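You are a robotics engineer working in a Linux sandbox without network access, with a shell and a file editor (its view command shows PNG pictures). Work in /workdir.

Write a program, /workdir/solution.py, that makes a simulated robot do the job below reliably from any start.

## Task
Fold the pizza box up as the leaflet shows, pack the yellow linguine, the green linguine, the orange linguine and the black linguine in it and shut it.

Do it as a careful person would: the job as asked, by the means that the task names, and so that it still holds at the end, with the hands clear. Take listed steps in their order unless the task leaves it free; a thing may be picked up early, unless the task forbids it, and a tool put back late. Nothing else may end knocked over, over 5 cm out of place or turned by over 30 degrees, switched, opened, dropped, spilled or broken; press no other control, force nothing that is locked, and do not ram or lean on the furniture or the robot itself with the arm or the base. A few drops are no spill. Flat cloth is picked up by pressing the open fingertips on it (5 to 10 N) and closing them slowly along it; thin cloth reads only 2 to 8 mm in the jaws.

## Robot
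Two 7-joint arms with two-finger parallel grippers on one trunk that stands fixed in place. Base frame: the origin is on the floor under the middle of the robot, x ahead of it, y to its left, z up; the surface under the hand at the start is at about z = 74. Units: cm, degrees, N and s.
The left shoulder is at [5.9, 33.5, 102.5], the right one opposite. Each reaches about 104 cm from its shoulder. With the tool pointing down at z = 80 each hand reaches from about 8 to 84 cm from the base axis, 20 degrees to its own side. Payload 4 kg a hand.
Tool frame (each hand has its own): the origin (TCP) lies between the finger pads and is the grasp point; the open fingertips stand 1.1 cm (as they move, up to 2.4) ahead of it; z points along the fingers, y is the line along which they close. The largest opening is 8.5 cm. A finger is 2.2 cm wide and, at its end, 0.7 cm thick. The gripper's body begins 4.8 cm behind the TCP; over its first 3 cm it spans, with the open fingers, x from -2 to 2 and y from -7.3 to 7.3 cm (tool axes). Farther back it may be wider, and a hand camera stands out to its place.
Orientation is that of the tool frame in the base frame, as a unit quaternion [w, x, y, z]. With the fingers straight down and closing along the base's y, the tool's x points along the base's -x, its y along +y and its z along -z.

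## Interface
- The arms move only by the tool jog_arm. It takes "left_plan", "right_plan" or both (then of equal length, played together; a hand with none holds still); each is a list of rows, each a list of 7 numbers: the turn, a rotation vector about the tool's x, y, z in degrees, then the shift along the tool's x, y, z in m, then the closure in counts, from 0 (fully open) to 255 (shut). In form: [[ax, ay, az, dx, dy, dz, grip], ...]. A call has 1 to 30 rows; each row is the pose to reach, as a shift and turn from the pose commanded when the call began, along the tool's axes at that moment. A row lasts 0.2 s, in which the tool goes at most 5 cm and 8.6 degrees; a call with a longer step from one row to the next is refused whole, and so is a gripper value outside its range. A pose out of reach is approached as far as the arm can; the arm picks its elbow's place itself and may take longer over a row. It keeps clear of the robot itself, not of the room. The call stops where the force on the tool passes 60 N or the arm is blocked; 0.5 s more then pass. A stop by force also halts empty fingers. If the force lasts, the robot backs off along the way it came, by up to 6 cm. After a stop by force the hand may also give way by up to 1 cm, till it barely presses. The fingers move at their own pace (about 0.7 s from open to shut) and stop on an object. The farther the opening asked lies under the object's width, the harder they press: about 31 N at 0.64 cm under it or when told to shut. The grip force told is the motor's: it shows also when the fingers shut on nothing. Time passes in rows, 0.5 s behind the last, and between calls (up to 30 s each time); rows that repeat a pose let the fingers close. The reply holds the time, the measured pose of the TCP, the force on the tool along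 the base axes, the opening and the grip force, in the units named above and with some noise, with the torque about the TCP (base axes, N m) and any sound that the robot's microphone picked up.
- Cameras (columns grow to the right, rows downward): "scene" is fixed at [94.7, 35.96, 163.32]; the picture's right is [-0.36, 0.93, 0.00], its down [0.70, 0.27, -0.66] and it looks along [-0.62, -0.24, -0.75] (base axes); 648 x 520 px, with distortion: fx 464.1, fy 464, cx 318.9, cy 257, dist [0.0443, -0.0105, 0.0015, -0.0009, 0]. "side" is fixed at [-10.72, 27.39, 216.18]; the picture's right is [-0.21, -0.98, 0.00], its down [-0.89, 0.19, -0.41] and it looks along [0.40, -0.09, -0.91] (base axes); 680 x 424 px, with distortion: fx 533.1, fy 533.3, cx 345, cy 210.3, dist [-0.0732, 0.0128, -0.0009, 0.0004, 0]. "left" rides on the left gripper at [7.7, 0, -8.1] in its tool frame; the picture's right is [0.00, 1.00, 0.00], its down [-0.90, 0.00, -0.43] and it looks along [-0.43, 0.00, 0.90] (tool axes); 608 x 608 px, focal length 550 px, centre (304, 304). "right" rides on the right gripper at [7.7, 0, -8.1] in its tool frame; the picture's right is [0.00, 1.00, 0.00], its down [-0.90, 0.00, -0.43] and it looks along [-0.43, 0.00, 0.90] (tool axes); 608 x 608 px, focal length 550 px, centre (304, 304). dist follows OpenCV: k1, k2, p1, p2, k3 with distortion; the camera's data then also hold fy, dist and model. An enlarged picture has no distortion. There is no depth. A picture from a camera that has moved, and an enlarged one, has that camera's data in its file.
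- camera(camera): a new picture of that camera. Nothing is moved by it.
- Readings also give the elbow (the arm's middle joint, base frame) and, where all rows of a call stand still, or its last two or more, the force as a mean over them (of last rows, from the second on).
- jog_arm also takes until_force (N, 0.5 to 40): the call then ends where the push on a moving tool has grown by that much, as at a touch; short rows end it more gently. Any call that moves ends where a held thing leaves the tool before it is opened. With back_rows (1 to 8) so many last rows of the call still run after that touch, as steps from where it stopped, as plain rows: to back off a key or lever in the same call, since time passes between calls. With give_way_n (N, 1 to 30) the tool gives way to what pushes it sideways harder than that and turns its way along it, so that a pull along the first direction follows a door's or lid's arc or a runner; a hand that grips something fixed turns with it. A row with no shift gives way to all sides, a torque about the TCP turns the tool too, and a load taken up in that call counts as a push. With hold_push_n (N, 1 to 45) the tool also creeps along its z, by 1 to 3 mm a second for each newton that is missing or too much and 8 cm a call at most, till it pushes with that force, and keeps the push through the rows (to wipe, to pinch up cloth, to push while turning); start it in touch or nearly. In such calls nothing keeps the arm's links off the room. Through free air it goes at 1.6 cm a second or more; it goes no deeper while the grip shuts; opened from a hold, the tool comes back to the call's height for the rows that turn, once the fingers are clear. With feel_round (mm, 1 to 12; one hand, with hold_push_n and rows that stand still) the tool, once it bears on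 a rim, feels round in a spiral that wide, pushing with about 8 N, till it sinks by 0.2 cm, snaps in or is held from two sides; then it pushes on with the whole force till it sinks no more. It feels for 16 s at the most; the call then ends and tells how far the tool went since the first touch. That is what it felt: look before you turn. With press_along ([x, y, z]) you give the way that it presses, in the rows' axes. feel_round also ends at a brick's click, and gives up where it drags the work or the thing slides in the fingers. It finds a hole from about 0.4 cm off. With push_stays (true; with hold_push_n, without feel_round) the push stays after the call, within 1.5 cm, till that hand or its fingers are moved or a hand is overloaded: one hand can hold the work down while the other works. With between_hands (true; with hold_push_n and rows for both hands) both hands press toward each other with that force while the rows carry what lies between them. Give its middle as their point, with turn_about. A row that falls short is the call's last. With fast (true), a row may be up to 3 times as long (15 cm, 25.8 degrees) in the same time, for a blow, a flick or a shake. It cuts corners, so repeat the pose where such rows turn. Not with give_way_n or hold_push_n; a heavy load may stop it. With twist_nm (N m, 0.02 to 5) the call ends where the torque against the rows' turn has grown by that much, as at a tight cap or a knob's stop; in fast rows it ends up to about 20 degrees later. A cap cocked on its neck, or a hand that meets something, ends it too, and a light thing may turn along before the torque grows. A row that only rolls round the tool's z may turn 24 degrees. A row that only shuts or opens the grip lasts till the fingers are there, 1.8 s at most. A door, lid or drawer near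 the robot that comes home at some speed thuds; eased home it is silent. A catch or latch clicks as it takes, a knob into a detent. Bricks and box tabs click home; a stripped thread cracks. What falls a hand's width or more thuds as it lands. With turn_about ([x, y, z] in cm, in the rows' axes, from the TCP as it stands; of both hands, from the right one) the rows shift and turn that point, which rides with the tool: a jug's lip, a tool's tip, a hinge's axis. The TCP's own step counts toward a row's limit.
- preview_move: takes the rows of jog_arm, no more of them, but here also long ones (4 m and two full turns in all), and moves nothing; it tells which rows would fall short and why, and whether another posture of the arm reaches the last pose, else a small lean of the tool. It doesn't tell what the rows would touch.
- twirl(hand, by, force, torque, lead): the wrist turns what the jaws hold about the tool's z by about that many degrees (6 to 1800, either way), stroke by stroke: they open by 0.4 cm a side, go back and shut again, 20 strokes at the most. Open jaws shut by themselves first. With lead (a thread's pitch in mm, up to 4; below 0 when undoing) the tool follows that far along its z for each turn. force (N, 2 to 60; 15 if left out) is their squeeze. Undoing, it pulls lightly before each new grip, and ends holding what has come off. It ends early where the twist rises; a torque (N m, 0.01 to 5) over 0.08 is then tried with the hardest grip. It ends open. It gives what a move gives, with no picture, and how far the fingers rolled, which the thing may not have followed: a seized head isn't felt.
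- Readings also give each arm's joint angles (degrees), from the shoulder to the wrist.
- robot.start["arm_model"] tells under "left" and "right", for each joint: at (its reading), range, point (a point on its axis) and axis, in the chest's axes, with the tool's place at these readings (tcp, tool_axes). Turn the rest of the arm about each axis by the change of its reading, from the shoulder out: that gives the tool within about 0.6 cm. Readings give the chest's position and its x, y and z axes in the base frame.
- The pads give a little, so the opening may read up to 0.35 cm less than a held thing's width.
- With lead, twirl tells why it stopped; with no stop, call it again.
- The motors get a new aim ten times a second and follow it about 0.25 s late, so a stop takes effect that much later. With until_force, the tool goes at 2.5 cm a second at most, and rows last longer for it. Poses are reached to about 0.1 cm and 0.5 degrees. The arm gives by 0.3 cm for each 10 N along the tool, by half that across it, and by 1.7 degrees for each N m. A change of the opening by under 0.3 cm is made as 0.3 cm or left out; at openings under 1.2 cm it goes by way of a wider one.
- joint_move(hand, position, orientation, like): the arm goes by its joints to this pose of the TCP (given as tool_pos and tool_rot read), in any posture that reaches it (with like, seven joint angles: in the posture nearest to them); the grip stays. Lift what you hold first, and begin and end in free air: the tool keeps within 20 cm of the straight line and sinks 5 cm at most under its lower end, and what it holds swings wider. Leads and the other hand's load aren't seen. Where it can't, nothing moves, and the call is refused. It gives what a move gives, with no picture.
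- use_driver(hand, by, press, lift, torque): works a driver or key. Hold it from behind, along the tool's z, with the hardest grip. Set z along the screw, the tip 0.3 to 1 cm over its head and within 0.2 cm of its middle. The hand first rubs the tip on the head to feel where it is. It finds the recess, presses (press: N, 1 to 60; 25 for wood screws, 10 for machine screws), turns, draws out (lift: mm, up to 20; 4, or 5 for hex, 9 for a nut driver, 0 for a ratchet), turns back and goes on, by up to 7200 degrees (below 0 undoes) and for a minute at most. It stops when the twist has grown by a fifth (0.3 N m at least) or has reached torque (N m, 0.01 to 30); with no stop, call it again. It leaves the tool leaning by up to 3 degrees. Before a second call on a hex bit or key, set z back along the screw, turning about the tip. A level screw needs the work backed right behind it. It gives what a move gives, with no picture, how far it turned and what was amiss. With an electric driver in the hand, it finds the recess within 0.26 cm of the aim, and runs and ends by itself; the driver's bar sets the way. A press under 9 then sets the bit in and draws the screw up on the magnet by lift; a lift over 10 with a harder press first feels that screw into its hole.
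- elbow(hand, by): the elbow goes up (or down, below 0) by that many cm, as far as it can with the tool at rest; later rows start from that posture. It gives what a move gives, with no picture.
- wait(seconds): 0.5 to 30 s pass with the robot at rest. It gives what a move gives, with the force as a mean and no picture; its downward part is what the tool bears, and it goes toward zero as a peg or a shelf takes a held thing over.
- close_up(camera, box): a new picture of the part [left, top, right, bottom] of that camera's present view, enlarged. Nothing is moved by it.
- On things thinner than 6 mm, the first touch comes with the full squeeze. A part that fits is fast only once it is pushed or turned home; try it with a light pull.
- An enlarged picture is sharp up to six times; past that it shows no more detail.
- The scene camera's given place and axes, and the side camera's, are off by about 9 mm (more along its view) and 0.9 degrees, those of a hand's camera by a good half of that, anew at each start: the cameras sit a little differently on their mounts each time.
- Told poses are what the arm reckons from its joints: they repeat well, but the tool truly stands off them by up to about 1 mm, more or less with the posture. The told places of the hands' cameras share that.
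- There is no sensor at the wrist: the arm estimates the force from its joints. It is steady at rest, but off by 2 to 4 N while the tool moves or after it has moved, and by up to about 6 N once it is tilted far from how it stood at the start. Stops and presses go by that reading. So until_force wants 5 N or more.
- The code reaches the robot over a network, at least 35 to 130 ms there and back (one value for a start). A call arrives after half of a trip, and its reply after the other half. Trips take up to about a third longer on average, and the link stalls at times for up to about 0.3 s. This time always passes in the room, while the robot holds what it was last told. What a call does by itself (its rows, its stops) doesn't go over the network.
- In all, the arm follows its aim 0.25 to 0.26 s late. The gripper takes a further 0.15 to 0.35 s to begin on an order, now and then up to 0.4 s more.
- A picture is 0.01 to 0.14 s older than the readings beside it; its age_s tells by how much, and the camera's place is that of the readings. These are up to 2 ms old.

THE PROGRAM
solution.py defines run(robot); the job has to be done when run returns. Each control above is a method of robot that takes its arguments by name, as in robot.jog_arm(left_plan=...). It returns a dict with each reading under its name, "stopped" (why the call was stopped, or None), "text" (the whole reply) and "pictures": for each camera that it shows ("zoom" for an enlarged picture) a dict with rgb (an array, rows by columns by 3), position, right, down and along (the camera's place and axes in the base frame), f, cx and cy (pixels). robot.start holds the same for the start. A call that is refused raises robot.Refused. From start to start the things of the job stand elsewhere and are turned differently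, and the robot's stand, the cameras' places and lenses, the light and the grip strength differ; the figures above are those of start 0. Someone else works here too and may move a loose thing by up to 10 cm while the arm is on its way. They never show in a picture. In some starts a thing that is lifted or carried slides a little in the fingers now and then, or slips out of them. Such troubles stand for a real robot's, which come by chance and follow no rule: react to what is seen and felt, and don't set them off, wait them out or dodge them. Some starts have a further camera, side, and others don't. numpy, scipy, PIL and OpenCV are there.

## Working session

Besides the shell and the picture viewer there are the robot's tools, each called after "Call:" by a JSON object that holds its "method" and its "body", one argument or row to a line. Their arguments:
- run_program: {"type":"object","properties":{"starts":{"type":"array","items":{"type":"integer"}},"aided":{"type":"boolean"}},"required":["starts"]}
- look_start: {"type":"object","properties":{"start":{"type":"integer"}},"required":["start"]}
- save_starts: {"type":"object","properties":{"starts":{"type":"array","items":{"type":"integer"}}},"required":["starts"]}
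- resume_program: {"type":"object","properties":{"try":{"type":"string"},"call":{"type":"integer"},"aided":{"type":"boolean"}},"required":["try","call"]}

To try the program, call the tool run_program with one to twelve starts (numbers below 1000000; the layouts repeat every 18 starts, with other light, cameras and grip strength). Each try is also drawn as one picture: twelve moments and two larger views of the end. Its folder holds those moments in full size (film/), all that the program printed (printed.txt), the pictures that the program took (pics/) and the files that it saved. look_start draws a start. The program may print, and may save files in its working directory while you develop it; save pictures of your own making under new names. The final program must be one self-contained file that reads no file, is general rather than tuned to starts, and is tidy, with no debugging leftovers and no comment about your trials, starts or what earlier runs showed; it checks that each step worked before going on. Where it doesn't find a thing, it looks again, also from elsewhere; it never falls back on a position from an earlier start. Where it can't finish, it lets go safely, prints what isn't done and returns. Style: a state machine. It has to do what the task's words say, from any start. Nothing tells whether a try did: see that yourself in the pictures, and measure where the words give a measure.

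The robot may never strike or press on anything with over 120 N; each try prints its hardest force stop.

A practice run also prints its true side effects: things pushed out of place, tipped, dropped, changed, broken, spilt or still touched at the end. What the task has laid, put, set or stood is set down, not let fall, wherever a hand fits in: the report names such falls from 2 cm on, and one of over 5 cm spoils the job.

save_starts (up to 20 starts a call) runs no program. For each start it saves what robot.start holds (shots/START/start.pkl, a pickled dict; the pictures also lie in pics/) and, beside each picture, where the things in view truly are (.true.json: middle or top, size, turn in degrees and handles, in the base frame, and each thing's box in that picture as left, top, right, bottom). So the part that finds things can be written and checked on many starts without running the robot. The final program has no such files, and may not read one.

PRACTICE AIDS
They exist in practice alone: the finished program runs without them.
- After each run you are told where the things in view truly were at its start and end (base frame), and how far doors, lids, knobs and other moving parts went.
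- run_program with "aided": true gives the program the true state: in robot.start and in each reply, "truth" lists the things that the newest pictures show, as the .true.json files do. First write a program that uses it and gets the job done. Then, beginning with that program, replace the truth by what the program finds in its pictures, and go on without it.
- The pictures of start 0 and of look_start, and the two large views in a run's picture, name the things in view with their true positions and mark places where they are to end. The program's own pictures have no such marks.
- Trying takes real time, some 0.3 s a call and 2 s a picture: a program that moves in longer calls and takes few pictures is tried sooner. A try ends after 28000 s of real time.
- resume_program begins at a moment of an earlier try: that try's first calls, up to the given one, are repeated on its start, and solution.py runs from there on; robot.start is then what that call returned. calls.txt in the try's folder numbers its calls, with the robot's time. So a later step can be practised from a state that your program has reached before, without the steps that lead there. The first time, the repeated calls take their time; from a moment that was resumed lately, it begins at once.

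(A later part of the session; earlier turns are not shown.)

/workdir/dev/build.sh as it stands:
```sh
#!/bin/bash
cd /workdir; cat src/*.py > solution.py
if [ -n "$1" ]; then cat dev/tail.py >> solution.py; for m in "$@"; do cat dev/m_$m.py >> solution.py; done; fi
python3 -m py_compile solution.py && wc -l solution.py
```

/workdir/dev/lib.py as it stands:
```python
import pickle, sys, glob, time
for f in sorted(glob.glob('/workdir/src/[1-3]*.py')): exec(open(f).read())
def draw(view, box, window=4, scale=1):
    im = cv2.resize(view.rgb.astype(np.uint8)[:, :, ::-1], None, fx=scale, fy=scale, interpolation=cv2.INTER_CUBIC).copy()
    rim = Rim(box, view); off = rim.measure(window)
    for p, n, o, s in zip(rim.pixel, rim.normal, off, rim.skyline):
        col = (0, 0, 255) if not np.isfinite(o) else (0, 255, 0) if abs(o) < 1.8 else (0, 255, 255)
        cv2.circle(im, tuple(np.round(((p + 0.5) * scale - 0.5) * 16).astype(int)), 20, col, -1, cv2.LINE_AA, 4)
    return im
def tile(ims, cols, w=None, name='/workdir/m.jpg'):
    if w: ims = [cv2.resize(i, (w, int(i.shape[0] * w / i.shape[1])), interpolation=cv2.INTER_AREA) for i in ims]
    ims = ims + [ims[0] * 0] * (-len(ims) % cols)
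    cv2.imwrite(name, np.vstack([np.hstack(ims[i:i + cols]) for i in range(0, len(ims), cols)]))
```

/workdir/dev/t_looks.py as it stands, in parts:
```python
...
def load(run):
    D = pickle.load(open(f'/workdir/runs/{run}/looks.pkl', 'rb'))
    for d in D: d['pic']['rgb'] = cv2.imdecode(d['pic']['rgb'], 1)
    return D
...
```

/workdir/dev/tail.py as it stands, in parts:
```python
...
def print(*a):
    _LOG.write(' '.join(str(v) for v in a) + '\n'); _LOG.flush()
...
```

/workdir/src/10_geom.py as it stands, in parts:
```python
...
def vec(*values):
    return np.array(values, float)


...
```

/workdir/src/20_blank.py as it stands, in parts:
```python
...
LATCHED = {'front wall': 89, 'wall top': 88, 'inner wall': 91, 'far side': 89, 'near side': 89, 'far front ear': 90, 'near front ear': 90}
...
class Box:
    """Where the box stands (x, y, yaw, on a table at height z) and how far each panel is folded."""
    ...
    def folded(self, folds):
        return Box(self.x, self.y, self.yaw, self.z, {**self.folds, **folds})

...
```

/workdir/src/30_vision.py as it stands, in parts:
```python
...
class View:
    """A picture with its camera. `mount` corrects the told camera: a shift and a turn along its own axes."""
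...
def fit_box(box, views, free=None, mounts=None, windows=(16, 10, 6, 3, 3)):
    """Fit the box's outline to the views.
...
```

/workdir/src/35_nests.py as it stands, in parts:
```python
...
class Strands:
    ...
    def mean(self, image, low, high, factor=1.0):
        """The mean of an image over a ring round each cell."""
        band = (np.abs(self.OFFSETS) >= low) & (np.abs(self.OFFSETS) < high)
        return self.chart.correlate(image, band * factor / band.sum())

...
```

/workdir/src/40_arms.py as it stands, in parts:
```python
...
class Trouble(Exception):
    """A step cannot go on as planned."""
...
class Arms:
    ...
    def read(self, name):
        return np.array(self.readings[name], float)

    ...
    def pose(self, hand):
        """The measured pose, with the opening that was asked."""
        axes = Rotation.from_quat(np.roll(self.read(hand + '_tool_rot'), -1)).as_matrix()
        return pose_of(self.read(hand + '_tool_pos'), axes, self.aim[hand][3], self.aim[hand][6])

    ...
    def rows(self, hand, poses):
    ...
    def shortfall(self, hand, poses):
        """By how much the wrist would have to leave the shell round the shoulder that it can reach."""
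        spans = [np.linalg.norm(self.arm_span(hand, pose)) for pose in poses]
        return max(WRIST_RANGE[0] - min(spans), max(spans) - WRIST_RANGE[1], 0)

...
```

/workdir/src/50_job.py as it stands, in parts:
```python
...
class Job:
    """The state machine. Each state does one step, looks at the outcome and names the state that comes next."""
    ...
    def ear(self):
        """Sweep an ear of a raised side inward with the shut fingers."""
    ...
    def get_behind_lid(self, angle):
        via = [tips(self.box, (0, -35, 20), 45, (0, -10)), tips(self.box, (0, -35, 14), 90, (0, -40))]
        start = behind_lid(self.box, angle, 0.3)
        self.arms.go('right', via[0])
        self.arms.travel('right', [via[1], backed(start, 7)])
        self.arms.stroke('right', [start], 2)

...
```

```bash
cd /workdir && cat >> dev/lib.py <<'EOF'
import json
def pic(run, name):
    d = json.load(open(f'/workdir/runs/{run}/pics/{name}.json')); d['rgb'] = cv2.imread(f'/workdir/runs/{run}/pics/{name}.png')[:, :, ::-1]
    return d
def pv(run, name, w=8.5, mount=None):
    return View(pic(run, name), name.split('_')[1], np.zeros(6) if mount is None else mount, w)
EOF
cat > dev/t74.py <<'EOF'
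exec(open('/workdir/dev/lib.py').read())
run = '065_start74'; ims = []
B = Box(47.63, -26.78, -27.6, 74)
for hand, names in (('left', ['025', '028', '032', '035']), ('right', ['042', '045', '049', '052'])):
    views = [pv(run, f'{n}_{hand}') for n in names]; mounts = {hand: np.zeros(6)}
    F = fit_box(B, views, mounts=mounts, windows=(48, 32, 20, 12, 8, 5, 3, 3))
    print(hand, F.found, F.expected, round(F.doubt, 3), np.round(mounts[hand], 2), np.round([F.box.x, F.box.y, F.box.yaw], 2), [round(float(v.grey), 2) for v in views])
    ims += [draw(v, F.box) for v in views]
    for v in views[:2]:
        print(' card', v.rgb[280:320, 280:320].mean((0, 1)).round(), 'sat', (v.rgb.max(2) > 253).mean().round(2))
tile(ims, 4, 390)
EOF
OMP_NUM_THREADS=1 python3 dev/t74.py
```

```text
left 375 466 0.017 [ 0.39  0.09  0.3  -0.37 -0.54 -0.83] [ 47.85 -26.55 -27.28] [-0.01, 0.01, 0.01, 0.0]
 card [145. 150. 148.] sat 0.0
 card [162. 140. 104.] sat 0.0
right 253 645 0.023 [ 0.14 -0.27  0.08 -0.29  0.05 -0.18] [ 47.37 -26.53 -27.2 ] [0.11, 0.18, 0.2, 0.18]
 card [255. 255. 204.] sat 0.63
 card [255. 255. 207.] sat 0.73
```

View /workdir/m.jpg

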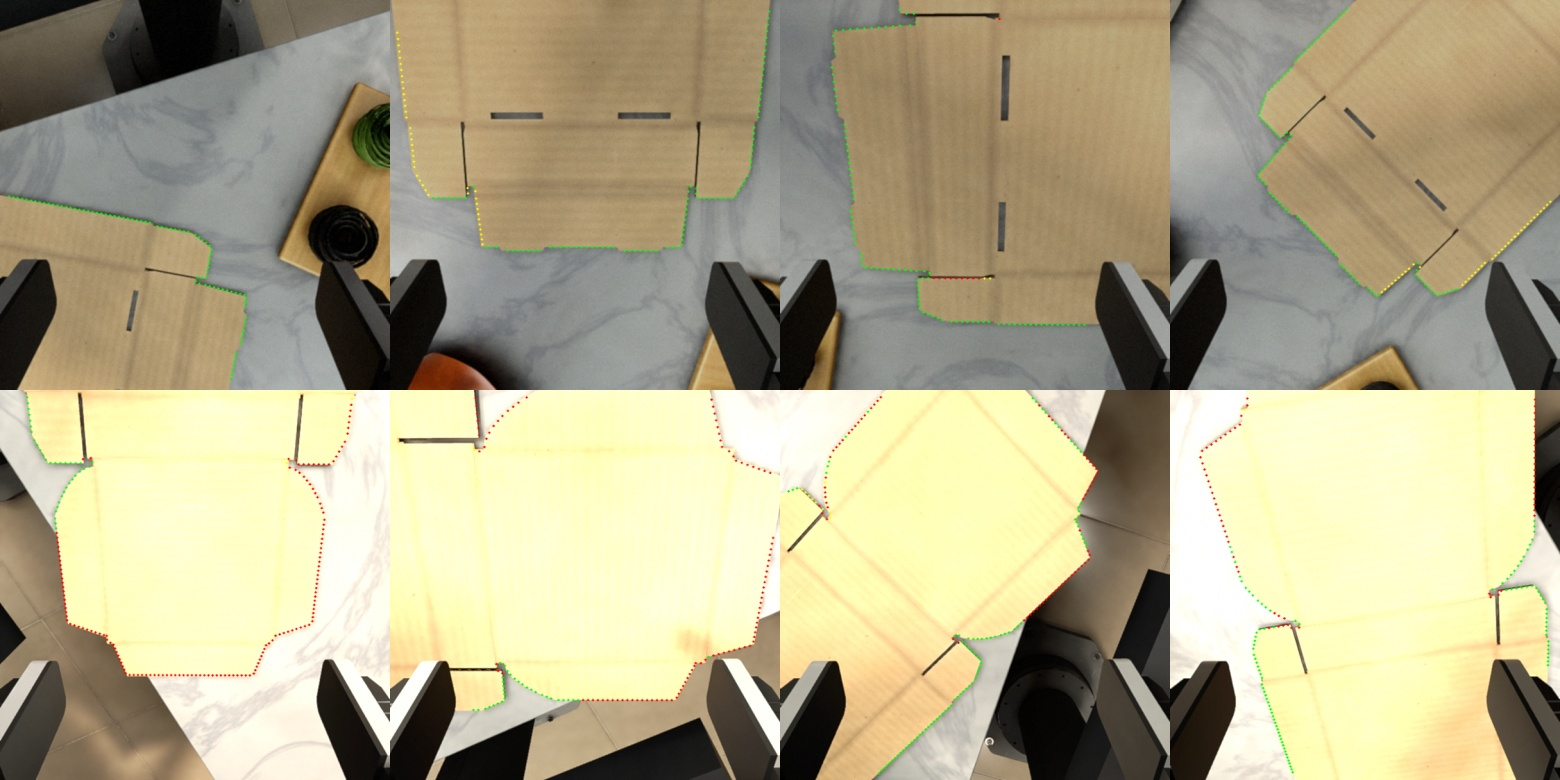

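```bash
cd /workdir && cat > dev/t_expo.py <<'EOF'
import glob, cv2, numpy as np, re, sys
seen = set(); rows = []
for r in sorted(glob.glob('/workdir/runs/0[4-9][0-9]_start*')):
    st = int(r.split('start')[1])
    if st in seen: continue
    o = []
    for hand in ('left', 'right'):
        fs = sorted(glob.glob(f'{r}/pics/*_{hand}.png'), key=lambda f: int(f.split('/')[-1].split('_')[0]))
        if len(fs) < 7: break
        vals = []
        for f in [fs[0]] + fs[3:7]:
            im = cv2.imread(f)[:400:4, ::4].astype(float); vals.append((np.median(im[..., 2]), (im[..., 2] > 253).mean()))
        o.append(f'{vals[0][0]:.0f}>{np.median([v[0] for v in vals[1:]]):.0f}({np.mean([v[1] for v in vals[1:]]):.1f})'.replace('(0.0)', ''))
    else:
        seen.add(st); rows.append(f'{st}:' + '/'.join(o))
print('  '.join(rows))
EOF
python3 dev/t_expo.py; python3 - <<'EOF'
from PIL import Image
m=Image.new('RGB',(1500,300))
for i,x in enumerate(['000_scene','000_right','000_left','009_right','017_left']): m.paste(Image.open(f'/workdir/runs/065_start74/pics/{x}.png').resize((300,300)),(300*i,0))
m.save('/workdir/m.jpg',quality=85)
EOF
```

```text
18:156>164/167>152  19:201>208/169>146  20:187>200/152>144  21:141>152/178>142  22:116>222(0.1)/155>128  23:188>190/159>166  24:181>192/161>152  25:191>210/175>184  26:211>211/178>186  33:211>252(0.5)/186>172  36:224>248(0.3)/210>162  41:181>135/176>160  38:176>146/159>156  43:170>188/176>172  46:182>184/168>166  37:141>168/140>126  39:188>176/165>169  40:158>190/157>181  42:172>163/187>154  44:176>212/224>214  45:143>140/140>154  47:172>205(0.1)/161>144  48:177>172/154>164  49:180>239(0.1)/169>212  50:203>218/169>176  51:192>190/164>156  52:223>204(0.1)/167>166  53:200>210(0.1)/207>232  54:186>218/186>176  55:171>227/182>158  56:151>146/174>148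  57:187>214/229>226  59:178>150/160>121  60:158>195/202>180  61:164>182/157>148  63:177>200/201>192  64:168>204/186>153  58:176>172/145>163  62:193>234(0.1)/174>155  65:150>179/162>142  66:198>191/167>185  67:184>238(0.1)/171>187  68:189>218/217>220(0.1)  69:172>193/164>158  70:149>106/131>138  71:220>242(0.2)/210>226  74:130>164/255>255(0.8)
```

View /workdir/m.jpg

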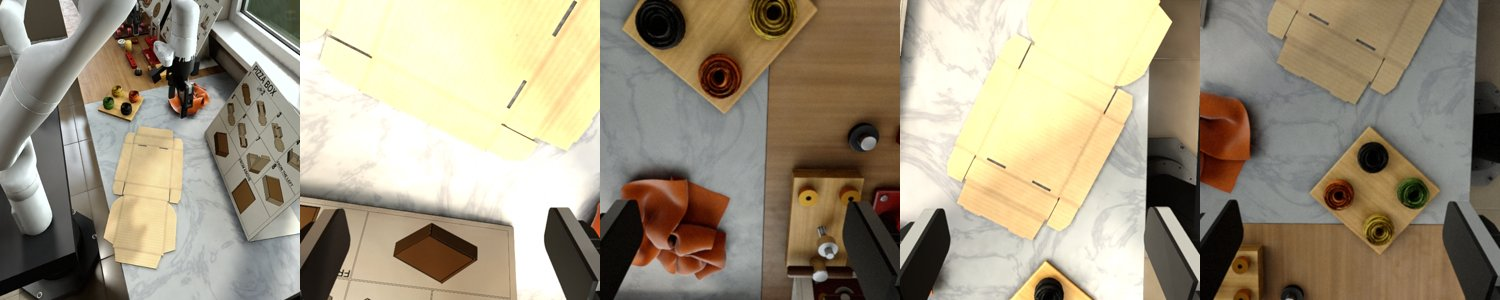

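Call:
{"method": "save_starts", "body": {
  "starts": [100,101,102,103,104,105,106,107,108,109,110,111,112,113,114,115,116,117,118,119]
}}

```text
shots/100: start.pkl, pics/000_scene.true.json, pics/000_right.true.json, pics/000_left.true.json, pics/000_side.true.json
shots/101: start.pkl, pics/000_scene.true.json, pics/000_right.true.json, pics/000_left.true.json, pics/000_side.true.json
shots/102: start.pkl, pics/000_scene.true.json, pics/000_right.true.json, pics/000_left.true.json, pics/000_side.true.json
shots/103: start.pkl, pics/000_scene.true.json, pics/000_right.true.json, pics/000_left.true.json, pics/000_side.true.json
shots/104: start.pkl, pics/000_scene.true.json, pics/000_right.true.json, pics/000_left.true.json, pics/000_side.true.json
shots/105: start.pkl, pics/000_scene.true.json, pics/000_right.true.json, pics/000_left.true.json, pics/000_side.true.json
shots/106: start.pkl, pics/000_scene.true.json, pics/000_right.true.json, pics/000_left.true.json, pics/000_side.true.json
shots/107: start.pkl, pics/000_scene.true.json, pics/000_right.true.json, pics/000_left.true.json, pics/000_side.true.json
shots/108: start.pkl, pics/000_scene.true.json, pics/000_right.true.json, pics/000_left.true.json, pics/000_side.true.json
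shots/109: start.pkl, pics/000_scene.true.json, pics/000_right.true.json, pics/000_left.true.json, pics/000_side.true.json
shots/110: start.pkl, pics/000_scene.true.json, pics/000_right.true.json, pics/000_left.true.json, pics/000_side.true.json
shots/111: start.pkl, pics/000_scene.true.json, pics/000_right.true.json, pics/000_left.true.json, pics/000_side.true.json
shots/112: start.pkl, pics/000_scene.true.json, pics/000_right.true.json, pics/000_left.true.json, pics/000_side.true.json
shots/113: start.pkl, pics/000_scene.true.json, pics/000_right.true.json, pics/000_left.true.json, pics/000_side.true.json
shots/114: start.pkl, pics/000_scene.true.json, pics/000_right.true.json, pics/000_left.true.json, pics/000_side.true.json
shots/115: start.pkl, pics/000_scene.true.json, pics/000_right.true.json, pics/000_left.true.json, pics/000_side.true.json
shots/116: start.pkl, pics/000_scene.true.json, pics/000_right.true.json, pics/000_left.true.json, pics/000_side.true.json
shots/117: start.pkl, pics/000_scene.true.json, pics/000_right.true.json, pics/000_left.true.json, pics/000_side.true.json
shots/118: start.pkl, pics/000_scene.true.json, pics/000_right.true.json, pics/000_left.true.json, pics/000_side.true.json
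shots/119: start.pkl, pics/000_scene.true.json, pics/000_right.true.json, pics/000_left.true.json, pics/000_side.true.json
```

Call:
{"method": "save_starts", "body": {
  "starts": [120,121,122,123,124,125,126,127,128,129,130,131,132,133,134,135,136,137,138,139]
}}

```text
shots/120: start.pkl, pics/000_scene.true.json, pics/000_right.true.json, pics/000_left.true.json, pics/000_side.true.json
shots/121: start.pkl, pics/000_scene.true.json, pics/000_right.true.json, pics/000_left.true.json, pics/000_side.true.json
shots/122: start.pkl, pics/000_scene.true.json, pics/000_right.true.json, pics/000_left.true.json, pics/000_side.true.json
shots/123: start.pkl, pics/000_scene.true.json, pics/000_right.true.json, pics/000_left.true.json, pics/000_side.true.json
shots/124: start.pkl, pics/000_scene.true.json, pics/000_right.true.json, pics/000_left.true.json, pics/000_side.true.json
shots/125: start.pkl, pics/000_scene.true.json, pics/000_right.true.json, pics/000_left.true.json, pics/000_side.true.json
shots/126: start.pkl, pics/000_scene.true.json, pics/000_right.true.json, pics/000_left.true.json, pics/000_side.true.json
shots/127: start.pkl, pics/000_scene.true.json, pics/000_right.true.json, pics/000_left.true.json, pics/000_side.true.json
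shots/128: start.pkl, pics/000_scene.true.json, pics/000_right.true.json, pics/000_left.true.json, pics/000_side.true.json
shots/129: start.pkl, pics/000_scene.true.json, pics/000_right.true.json, pics/000_left.true.json, pics/000_side.true.json
shots/130: start.pkl, pics/000_scene.true.json, pics/000_right.true.json, pics/000_left.true.json, pics/000_side.true.json
shots/131: start.pkl, pics/000_scene.true.json, pics/000_right.true.json, pics/000_left.true.json, pics/000_side.true.json
shots/132: start.pkl, pics/000_scene.true.json, pics/000_right.true.json, pics/000_left.true.json, pics/000_side.true.json
shots/133: start.pkl, pics/000_scene.true.json, pics/000_right.true.json, pics/000_left.true.json, pics/000_side.true.json
shots/134: start.pkl, pics/000_scene.true.json, pics/000_right.true.json, pics/000_left.true.json, pics/000_side.true.json
shots/135: start.pkl, pics/000_scene.true.json, pics/000_right.true.json, pics/000_left.true.json, pics/000_side.true.json
shots/136: start.pkl, pics/000_scene.true.json, pics/000_right.true.json, pics/000_left.true.json, pics/000_side.true.json
shots/137: start.pkl, pics/000_scene.true.json, pics/000_right.true.json, pics/000_left.true.json, pics/000_side.true.json
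shots/138: start.pkl, pics/000_scene.true.json, pics/000_right.true.json, pics/000_left.true.json, pics/000_side.true.json
shots/139: start.pkl, pics/000_scene.true.json, pics/000_right.true.json, pics/000_left.true.json, pics/000_side.true.json
```

Call:
{"method": "save_starts", "body": {
  "starts": [140,141,142,143,144,145,146,147,148,149,150,151,152,153,154,155,156,157,158,159]
}}

```text
shots/140: start.pkl, pics/000_scene.true.json, pics/000_right.true.json, pics/000_left.true.json, pics/000_side.true.json
shots/141: start.pkl, pics/000_scene.true.json, pics/000_right.true.json, pics/000_left.true.json, pics/000_side.true.json
shots/142: start.pkl, pics/000_scene.true.json, pics/000_right.true.json, pics/000_left.true.json, pics/000_side.true.json
shots/143: start.pkl, pics/000_scene.true.json, pics/000_right.true.json, pics/000_left.true.json, pics/000_side.true.json
shots/144: start.pkl, pics/000_scene.true.json, pics/000_right.true.json, pics/000_left.true.json, pics/000_side.true.json
shots/145: start.pkl, pics/000_scene.true.json, pics/000_right.true.json, pics/000_left.true.json, pics/000_side.true.json
shots/146: start.pkl, pics/000_scene.true.json, pics/000_right.true.json, pics/000_left.true.json, pics/000_side.true.json
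shots/147: start.pkl, pics/000_scene.true.json, pics/000_right.true.json, pics/000_left.true.json, pics/000_side.true.json
shots/148: start.pkl, pics/000_scene.true.json, pics/000_right.true.json, pics/000_left.true.json, pics/000_side.true.json
shots/149: start.pkl, pics/000_scene.true.json, pics/000_right.true.json, pics/000_left.true.json, pics/000_side.true.json
shots/150: start.pkl, pics/000_scene.true.json, pics/000_right.true.json, pics/000_left.true.json, pics/000_side.true.json
shots/151: start.pkl, pics/000_scene.true.json, pics/000_right.true.json, pics/000_left.true.json, pics/000_side.true.json
shots/152: start.pkl, pics/000_scene.true.json, pics/000_right.true.json, pics/000_left.true.json, pics/000_side.true.json
shots/153: start.pkl, pics/000_scene.true.json, pics/000_right.true.json, pics/000_left.true.json, pics/000_side.true.json
shots/154: start.pkl, pics/000_scene.true.json, pics/000_right.true.json, pics/000_left.true.json, pics/000_side.true.json
shots/155: start.pkl, pics/000_scene.true.json, pics/000_right.true.json, pics/000_left.true.json, pics/000_side.true.json
shots/156: start.pkl, pics/000_scene.true.json, pics/000_right.true.json, pics/000_left.true.json, pics/000_side.true.json
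shots/157: start.pkl, pics/000_scene.true.json, pics/000_right.true.json, pics/000_left.true.json, pics/000_side.true.json
shots/158: start.pkl, pics/000_scene.true.json, pics/000_right.true.json, pics/000_left.true.json, pics/000_side.true.json
shots/159: start.pkl, pics/000_scene.true.json, pics/000_right.true.json, pics/000_left.true.json, pics/000_side.true.json
```

Call:
{"method": "save_starts", "body": {
  "starts": [160,161,162,163,164,165,166,167,168,169,170,171,172,173,174,175,176,177,178,179]
}}

```text
shots/160: start.pkl, pics/000_scene.true.json, pics/000_right.true.json, pics/000_left.true.json, pics/000_side.true.json
shots/161: start.pkl, pics/000_scene.true.json, pics/000_right.true.json, pics/000_left.true.json, pics/000_side.true.json
shots/162: start.pkl, pics/000_scene.true.json, pics/000_right.true.json, pics/000_left.true.json, pics/000_side.true.json
shots/163: start.pkl, pics/000_scene.true.json, pics/000_right.true.json, pics/000_left.true.json, pics/000_side.true.json
shots/164: start.pkl, pics/000_scene.true.json, pics/000_right.true.json, pics/000_left.true.json, pics/000_side.true.json
shots/165: start.pkl, pics/000_scene.true.json, pics/000_right.true.json, pics/000_left.true.json, pics/000_side.true.json
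shots/166: start.pkl, pics/000_scene.true.json, pics/000_right.true.json, pics/000_left.true.json, pics/000_side.true.json
shots/167: start.pkl, pics/000_scene.true.json, pics/000_right.true.json, pics/000_left.true.json, pics/000_side.true.json
shots/168: start.pkl, pics/000_scene.true.json, pics/000_right.true.json, pics/000_left.true.json, pics/000_side.true.json
shots/169: start.pkl, pics/000_scene.true.json, pics/000_right.true.json, pics/000_left.true.json, pics/000_side.true.json
shots/170: start.pkl, pics/000_scene.true.json, pics/000_right.true.json, pics/000_left.true.json, pics/000_side.true.json
shots/171: start.pkl, pics/000_scene.true.json, pics/000_right.true.json, pics/000_left.true.json, pics/000_side.true.json
shots/172: start.pkl, pics/000_scene.true.json, pics/000_right.true.json, pics/000_left.true.json, pics/000_side.true.json
shots/173: start.pkl, pics/000_scene.true.json, pics/000_right.true.json, pics/000_left.true.json, pics/000_side.true.json
shots/174: start.pkl, pics/000_scene.true.json, pics/000_right.true.json, pics/000_left.true.json, pics/000_side.true.json
shots/175: start.pkl, pics/000_scene.true.json, pics/000_right.true.json, pics/000_left.true.json, pics/000_side.true.json
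shots/176: start.pkl, pics/000_scene.true.json, pics/000_right.true.json, pics/000_left.true.json, pics/000_side.true.json
shots/177: start.pkl, pics/000_scene.true.json, pics/000_right.true.json, pics/000_left.true.json, pics/000_side.true.json
shots/178: start.pkl, pics/000_scene.true.json, pics/000_right.true.json, pics/000_left.true.json, pics/000_side.true.json
shots/179: start.pkl, pics/000_scene.true.json, pics/000_right.true.json, pics/000_left.true.json, pics/000_side.true.json
```

```bash
cd /workdir; cat > dev/t_expo2.py <<'EOF'
import glob, cv2, numpy as np
R = {}
for st in range(100, 180):
    for hand in ('left', 'right'):
        im = cv2.imread(f'/workdir/shots/{st}/pics/000_{hand}.png')[:400:3, ::3].astype(float)
        R[st, hand] = (np.percentile(im.mean(2), 75), (im[..., 2] > 253).mean())
ims = []
for hand in ('left', 'right'):
    o = sorted((v, k[0]) for k, v in R.items() if k[1] == hand)
    print(hand, 'p75 quantiles', np.round(np.percentile([v[0][0] for v in o], [0, 5, 25, 50, 75, 90, 95, 100])))
    hi = sorted(o, key=lambda v: -v[0][1])[:6]
    print('  most saturated', [(s, round(v[1], 2)) for v, s in hi], 'darkest', [(s, round(v[0])) for v, s in o[:3]])
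    for v, s in hi[:5] + o[:2]:
        im = cv2.resize(cv2.imread(f'/workdir/shots/{s}/pics/000_{hand}.png'), (220, 220), interpolation=cv2.INTER_AREA); cv2.putText(im, f'{s}{hand[0]}', (3, 215), 0, 0.6, (0, 0, 255), 2); ims.append(im)
cv2.imwrite('/workdir/m.jpg', np.vstack([np.hstack(ims[:7]), np.hstack(ims[7:])]))
EOF
python3 dev/t_expo2.py | sed 's/np.float64//g'
```

```text
left p75 quantiles [108. 138. 163. 172. 188. 201. 204. 222.]
  most saturated [(123, (0.42)), (154, (0.22)), (100, (0.12)), (168, (0.08)), (165, (0.06)), (155, (0.05))] darkest [(152, 108), (132, 119), (177, 124)]
right p75 quantiles [135. 142. 159. 170. 185. 197. 205. 222.]
  most saturated [(165, (0.69)), (142, (0.22)), (146, (0.17)), (155, (0.06)), (169, (0.03)), (119, (0.03))] darkest [(158, 135), (118, 139), (131, 140)]
```

View /workdir/m.jpg

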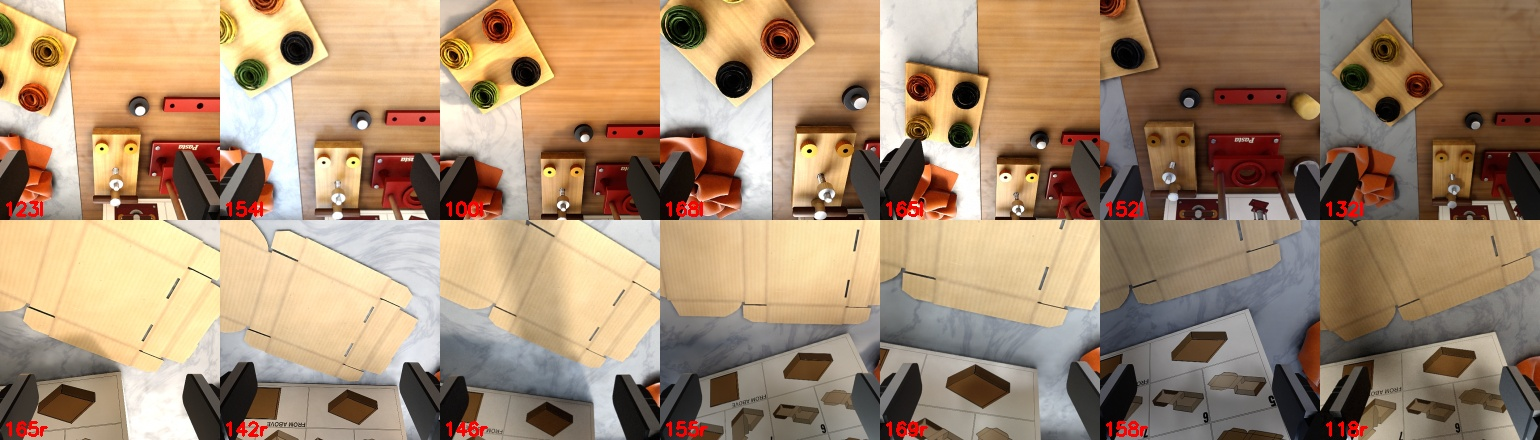

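```bash
cd /workdir && cat > dev/m_p69.py <<'EOF'
FIRST, LAST = 'probe', 'done'
RESUME = dict(folds={**LATCHED, 'near back ear': 82, 'far back ear': 82, 'near wing': 83, 'far wing': 83, 'flap': 77, 'back wall': 25}, widths={'left': 4.35, 'right': 3}, holds={'left': 'floor, front half'})
RealJob = TheJob
class TheJob(RealJob):
    def probe(s):
        arms = s.arms
        print('J', np.round(arms.read('right_joint angles')), 'elbow', arms.read('right_elbow'), 'sh', arms.shoulder['right'], 'box', s.box.x, s.box.y, s.box.yaw)
        call = arms.call
        def logged(control, **a):
            r = call(control, **a); print('  ', control, np.round(arms.read('right_joint angles')), np.round(arms.pose('right'))); return r
        arms.call = logged
        try: s.get_behind_lid(14)
        except Trouble as e: print('T', e)
        return 'done'
EOF
dev/build.sh real p69; grep -h "^cal" runs/064_*/log.txt | sed -E 's/.*\] ([0-9]+)\/([0-9]+).*/\1 \2/' | awk '{printf "%.2f ", $1/$2}'; python3 -c "
import pickle
s=pickle.load(open('/workdir/shots/100/start.pkl','rb'))
m=s['arm_model']['right']; print(m['range']); print(s['right_joint angles'], s['left_joint angles'])"
```

```text
1803 solution.py
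0.99 0.98 0.97 0.97 0.99 0.92 0.98 0.83 0.96 0.97 0.98 0.97 0.99 0.97 0.99 0.79 0.89 0.97 [[-175.0, 175.0], [-126.0, 126.0], [-175.0, 175.0], [2.0, 145.0], [-175.0, 175.0], [-117.0, 117.0], [-175.0, 175.0]]
[-17.8, 32.6, -56.0, 83.6, 27.1, 78.2, 140.6] [-45.6, 28.8, -75.8, 91.6, 28.2, 81.7, 147.3]
```

Call:
{"method": "resume_program", "body": {
  "try": "065_start69",
  "call": 479,
  "aided": true
}}

```text
start 69: the program ran to its end; ended at 762 s after 6 calls; force stops 0; side effects: pizza box is still touched; pizza box roll is still touched; picture: runs/070_start69/film.png
truly, at the start (base frame, cm): pizza box middle [44.6, -15.7, 74.1], turned -179.0 degrees; linguine middle [49.5, 26.0, 76.5], turned -114.0 degrees; pizza box inside top [44.6, -15.9, 74.3], turned -179.0 degrees; linguine middle [46.0, 18.2, 76.5], turned -44.0 degrees; linguine middle [57.9, 22.2, 76.5], turned 26.0 degrees; linguine middle [54.3, 14.4, 76.5], turned 96.0 degrees; pizza box front wall middle [44.3, -4.9, 74.1], turned to -0.0 degrees (shut 90.0, open 0.0); thumb nut middle [68.5, 35.0, 77.3], turned 90.0 degrees; press piston middle [60.5, 42.5, 75.4], turned 90.0 degrees; pizza box wall top middle [44.2, -2.4, 74.1], turned to -0.0 degrees (shut 90.0, open 0.0); thumb nut middle [68.5, 41.0, 77.3], turned 90.0 degrees; pizza box inner wall middle [44.2, 0.0, 74.1], turned to 0.0 degrees (shut 90.0, open 0.0); pizza box left front ear middle [54.6, -4.5, 74.1], turned to -0.0 degrees (shut 90.0, open 0.0); pizza box left side middle [54.9, -15.5, 74.1], turned to 0.0 degrees (shut 90.0, open 0.0); pizza box right front ear middle [34.0, -5.0, 74.1], turned to -0.0 degrees (shut 90.0, open 0.0); pizza box right side middle [34.2, -16.0, 74.1], turned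 to 0.0 degrees (shut 90.0, open 0.0)
truly, at the end (base frame, cm): pizza box middle [46.1, -25.8, 74.1], turned -175.0 degrees; linguine middle [49.5, 26.0, 76.5], turned -114.0 degrees; pizza box inside top [46.1, -25.9, 74.3], turned -175.0 degrees; linguine middle [46.0, 18.2, 76.5], turned -44.0 degrees; linguine middle [57.9, 22.2, 76.5], turned 26.0 degrees; linguine middle [54.3, 14.4, 76.5], turned 96.0 degrees; pizza box inner wall middle [45.4, -17.8, 76.3], turned to 89.0 degrees (shut 90.0, open 0.0); pizza box front wall middle [45.3, -17.1, 76.3], turned to 89.2 degrees (shut 90.0, open 0.0); pizza box wall top middle [45.3, -17.4, 78.5], turned to 90.1 degrees (shut 90.0, open 0.0); pizza box left front ear middle [50.8, -17.0, 76.3], turned to 89.5 degrees (shut 90.0, open 0.0); pizza box right front ear middle [39.9, -17.9, 76.3], turned to 89.5 degrees (shut 90.0, open 0.0); pizza box lid flap middle [48.4, -52.6, 84.5], turned to 79.2 degrees (shut 90.0, open 0.0); pizza box left side middle [54.2, -25.0, 76.3], turned to 89.1 degrees (shut 90.0, open 0.0); pizza box right side middle [37.9, -26.5, 76.3], turned to 89.1 degrees (shut 90.0, open 0.0); pizza box left back ear middle [52.6, -33.9, 76.3], turned to 81.4 degrees (shut 90.0, open 0.0); pizza box right back ear middle [41.1, -34.9, 76.3], turned to 81.9 degrees (shut 90.0, open 0.0)
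truly, parts that move: pizza box front wall turns from 90 (shut) to 0 (open) degrees: -0 at the start, -0.2 to 91.9 on the way, 89.2 at the end; pizza box wall top turns from 90 (shut) to 0 (open) degrees: -0 at the start, -0.9 to 94.2 on the way, 90.1 at the end; pizza box inner wall turns from 90 (shut) to 0 (open) degrees: 0 at the start, 0 to 154.9 on the way, 89 at the end; pizza box left front ear turns from 90 (shut) to 0 (open) degrees: -0 at the start, -1.2 to 143.4 on the way, 89.5 at the end; pizza box left side turns from 90 (shut) to 0 (open) degrees: 0 at the start, 0 to 134.8 on the way, 89.1 at the end; pizza box right front ear turns from 90 (shut) to 0 (open) degrees: -0 at the start, -3.7 to 140.9 on the way, 89.5 at the end; pizza box right side turns from 90 (shut) to 0 (open) degrees: 0 at the start, 0 to 136.2 on the way, 89.1 at the end; pizza box back wall turns from 90 (shut) to 0 (open) degrees: -0 at the start, -1.3 to 25.1 on the way, 25.1 at the end
```

```bash
cd /workdir && cut -c1-260 runs/070_start69/log.txt; ls runs | tail -8 | tr '\n' ' '; python3 -c "
import pickle,numpy as np
s=pickle.load(open('/workdir/shots/100/start.pkl','rb'))
m=s['arm_model']['right']
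print({k:np.round(v,2).tolist() for k,v in m.items() if k!='range'})"
```

```text
resume [ 46.  -22.1  76.5 -85.5  -3.6  45.    4.4] [ 39.2 -44.3  91.4 -83.4  -2.9  -4.1   3. ]
== probe #4 [ 46.  -25.7   4.9]
J [-16.  15.   9. 117. -10.  48. -52.] elbow [ 16.5  -36.59 143.12] sh [  5.85    -33.49    102.46906] box 46.03593389151654 -25.719547150440732 4.898376931548606
   jog_arm [-45.  38. -15.  70.   1.  79.  83.] [ 49. -61.  96.  50.   1. -10.   3.]
  TXT right hand out of reach, approached as far as the arm can: row 11 (row 11: joint 6 at its end (1 is at the shoulder); short by 1.0 cm and 3.0 degrees)
   jog_arm [-58.  89. -41.  27.  -4. 118. 130.] [ 49. -60.  81.  95.   5. -65.   0.]
T a pose was out of reach
end #6 t=762 FS=89 NS=89 FFE=90 NFE=90 FBE=81 NBE=82 FW=89 WT=90 IW=89 BW=25 FWg=83 NWg=83 F=79
065_start66 065_start67 065_start68 065_start69 065_start70 065_start71 065_start74 070_start69 Traceback (most recent call last):
  File "<string>", line 5, in <module>
    print({k:np.round(v,2).tolist() for k,v in m.items() if k!='range'})
             ~~~~~~~~^^^^^
    return _wrapfunc(a, 'round', decimals=decimals, out=out)
    return _wrapit(obj, method, *args, **kwds)
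    result = getattr(arr, method)(*args, **kwds)
numpy._core._exceptions._UFuncOutputCastingError: Cannot cast ufunc 'multiply' output from dtype('float64') to dtype('bool') with casting rule 'same_kind'
```

```bash
cd /workdir && for s in 58 71; do ls runs/065_start$s/film | tr '\n' ' '; awk '$4=="wait"{printf "%s@%.0f ", $1, $2}' runs/065_start$s/calls.txt; echo; done; python3 - <<'EOF'
from PIL import Image, ImageDraw
import glob, json
m=Image.new('RGB',(1560,520))
for j,s in enumerate((58,71)):
    fs=sorted(glob.glob(f'/workdir/runs/065_start{s}/pics/*_left.png'), key=lambda f:int(f.split('/')[-1].split('_')[0]))
    fs=[f for f in fs if 330<int(f.split('/')[-1].split('_')[0])<640]
    print([f.split('/')[-1][:3] for f in fs])
    for i,f in enumerate(fs[::2][:6]):
        im=Image.open(f).resize((260,260)); ImageDraw.Draw(im).text((4,4),f'{s} '+f.split('/')[-1][:3],fill=(255,0,0)); m.paste(im,(260*i,260*j))
m.save('/workdir/m.jpg',quality=88)
EOF
```

```text
00_0s.png 01_39s.png 02_88s.png 03_129s.png 04_183s.png 05_259s.png 06_404s.png 07_559s.png 08_689s.png 09_809s.png 10_997s.png 11_1133s.png 94@122 177@243 217@304 231@333 261@381 273@404 296@450 443@670 506@762 534@815 578@888 586@914 710@1109 
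00_0s.png 01_40s.png 02_86s.png 03_128s.png 04_181s.png 05_288s.png 06_405s.png 07_620s.png 08_726s.png 09_852s.png 10_1053s.png 11_1197s.png 86@119 155@215 185@257 232@326 279@397 326@467 340@495 372@545 385@571 408@617 495@764 554@849 578@899 605@946 613@972 739@1175 
['333', '342', '345', '359', '369', '374', '377', '386', '389', '424', '427']
['407', '411', '422', '425', '435', '438', '448', '451', '460', '463', '498', '501']
```

View /workdir/m.jpg

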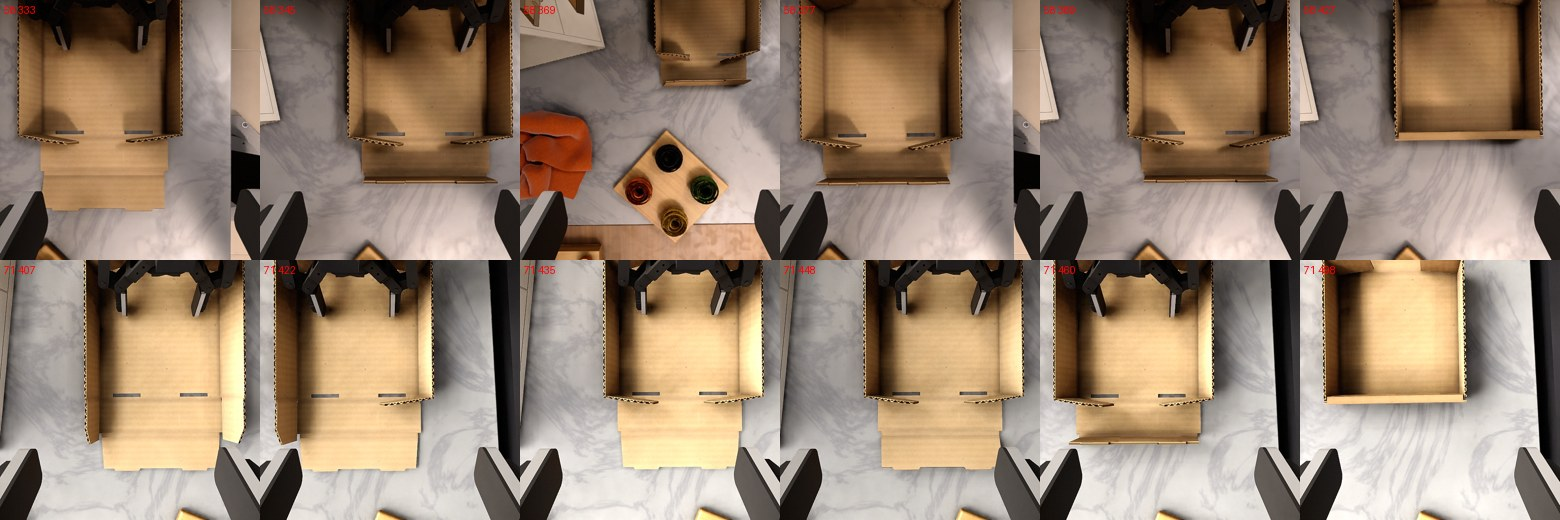

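```bash
cd /workdir
cat > dev/t_ear.py <<'EOF'
import glob
for f in sorted(glob.glob('/workdir/src/*.py')): exec(open(f).read())
class FA(Arms):
    def __init__(s): s.shoulder = {'left': vec(5.9, 33.5, 102.5), 'right': vec(5.9, -33.5, 102.5)}; s.aim = {'left': None, 'right': None}
    def choose(s, hand, make, variants):
        short = [s.shortfall(hand, make(v)) for v in variants]
        print('  ', [(np.round(np.hstack(variants[k])).astype(int).tolist(), round(float(short[k]), 1)) for k in np.argsort(short, kind='stable')[:6]]); raise Trouble()
J = Job.__new__(Job); J.arms = FA(); J.tries = Counter(); J.get_ready = lambda *a: None
for x, y in ((38, -23.2), (38.4, -13.8), (38.3, -21), (40.5, -22), (42.3, -16), (43, -22), (36.5, -18), (46, -20)):
    J.box = Box(x, y, 0, 74).folded({'near side': 80, 'far side': 80}); J.tries.clear(); print(x, y, end='')
    try: J.ear()
    except Trouble: pass
EOF
python3 dev/t_ear.py; awk 'NR>=163 && NR<=190 {printf "%s:%s ", $1, substr($4,1,4)}' runs/065_start71/calls.txt; for r in runs/05[89]_* runs/064_*; do awk '/^== ear/{c++; if(c==1) printf "%s %s %s ", $4,$5,$6} c==1 && /^ear/{print $4,$5,$6,$7}' $r/log.txt | sed -E 's/\|.*//; s/\[//; s/\]//' | tr '\n' ';'; done
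```

```text
38 -23.2   [([0, -38], 0.0), ([16, 0], 0.0), ([17, -17], 0.0), ([24, 0], 0.0), ([23, -23], 0.0), ([32, 0], 0.0)]
38.4 -13.8   [([16, 0], 0.0), ([17, -17], 0.0), ([0, 24], 0.0), ([24, 0], 0.0), ([23, -23], 0.0), ([0, 32], 0.0)]
38.3 -21   [([0, -38], 0.0), ([16, 0], 0.0), ([17, -17], 0.0), ([24, 0], 0.0), ([23, -23], 0.0), ([32, 0], 0.0)]
40.5 -22   [([0, -32], 0.0), ([0, -38], 0.0), ([11, -11], 0.0), ([16, 0], 0.0), ([17, -17], 0.0), ([24, 0], 0.0)]
42.3 -16   [([8, 0], 0.0), ([11, -11], 0.0), ([0, 16], 0.0), ([16, 0], 0.0), ([17, -17], 0.0), ([0, 24], 0.0)]
43 -22   [([0, -32], 0.0), ([0, -38], 0.0), ([8, 0], 0.0), ([11, -11], 0.0), ([16, 0], 0.0), ([17, -17], 0.0)]
36.5 -18   [([17, -17], 0.0), ([24, 0], 0.0), ([23, -23], 0.0), ([0, 32], 0.0), ([32, 0], 0.0), ([16, 0], 0.4)]
46 -20   [([0, -16], 0.0), ([0, -24], 0.0), ([0, -32], 0.0), ([0, -38], 0.0), ([6, -6], 0.0), ([0, 8], 0.0)]
163:elbo 164:came 165:jog_ 166:jog_ 167:jog_ 168:prev 169:jog_ 170:jog_ 171:jog_ 172:jog_ 173:prev 174:jog_ 175:elbo 176:came 177:prev 178:jog_ 179:elbo 180:came 181:prev 182:jog_ 183:jog_ 184:jog_ 185:wait 186:jog_ 187:prev 188:jog_ 189:elbo 190:came  40.4 -23.4 NS=78 NBE=125 ; 45.7 -13.7 NS=76 NBE=143 ; 45. -23.4 NS=77 NBE=139 ; 41.3 -21.8 NS=95 NBE=53 BW=-4 L=3; 47.1 -20.3 NS=76 NBE=139 ; 40.1 -21.8 NS=88 NBE=109 ; 42.3 -23.7 NS=76 NBE=140 ; 40.3 -21.6 NS=78 NBE=132 ; 41. -20.7 NS=77 NBE=137 ; 43.7 -23.8 NS=76 NBE=142 ; 45.8 -24.4 NS=75 NBE=139 ; 36.7 -27.7 NS=76 NBE=137 ; 38.4 -13.8 NS=95 NBE=50 BW=-3 L=3; 48.5 -19.1 NS=78 NBE=139 ; 45.4 -25.4 NS=76 NBE=139 ; 48.7 -17.7 NS=76 NBE=140 ; 49.6 -23. NS=75 NBE=144 ; 45.3 -13.9 NS=76 NBE=134 ; 40.8 -15.2 NBE=136 ; 44.9 -22.8 NS=76 NBE=136 ; 44.5 -22.3 NS=75 NBE=139 ;
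```

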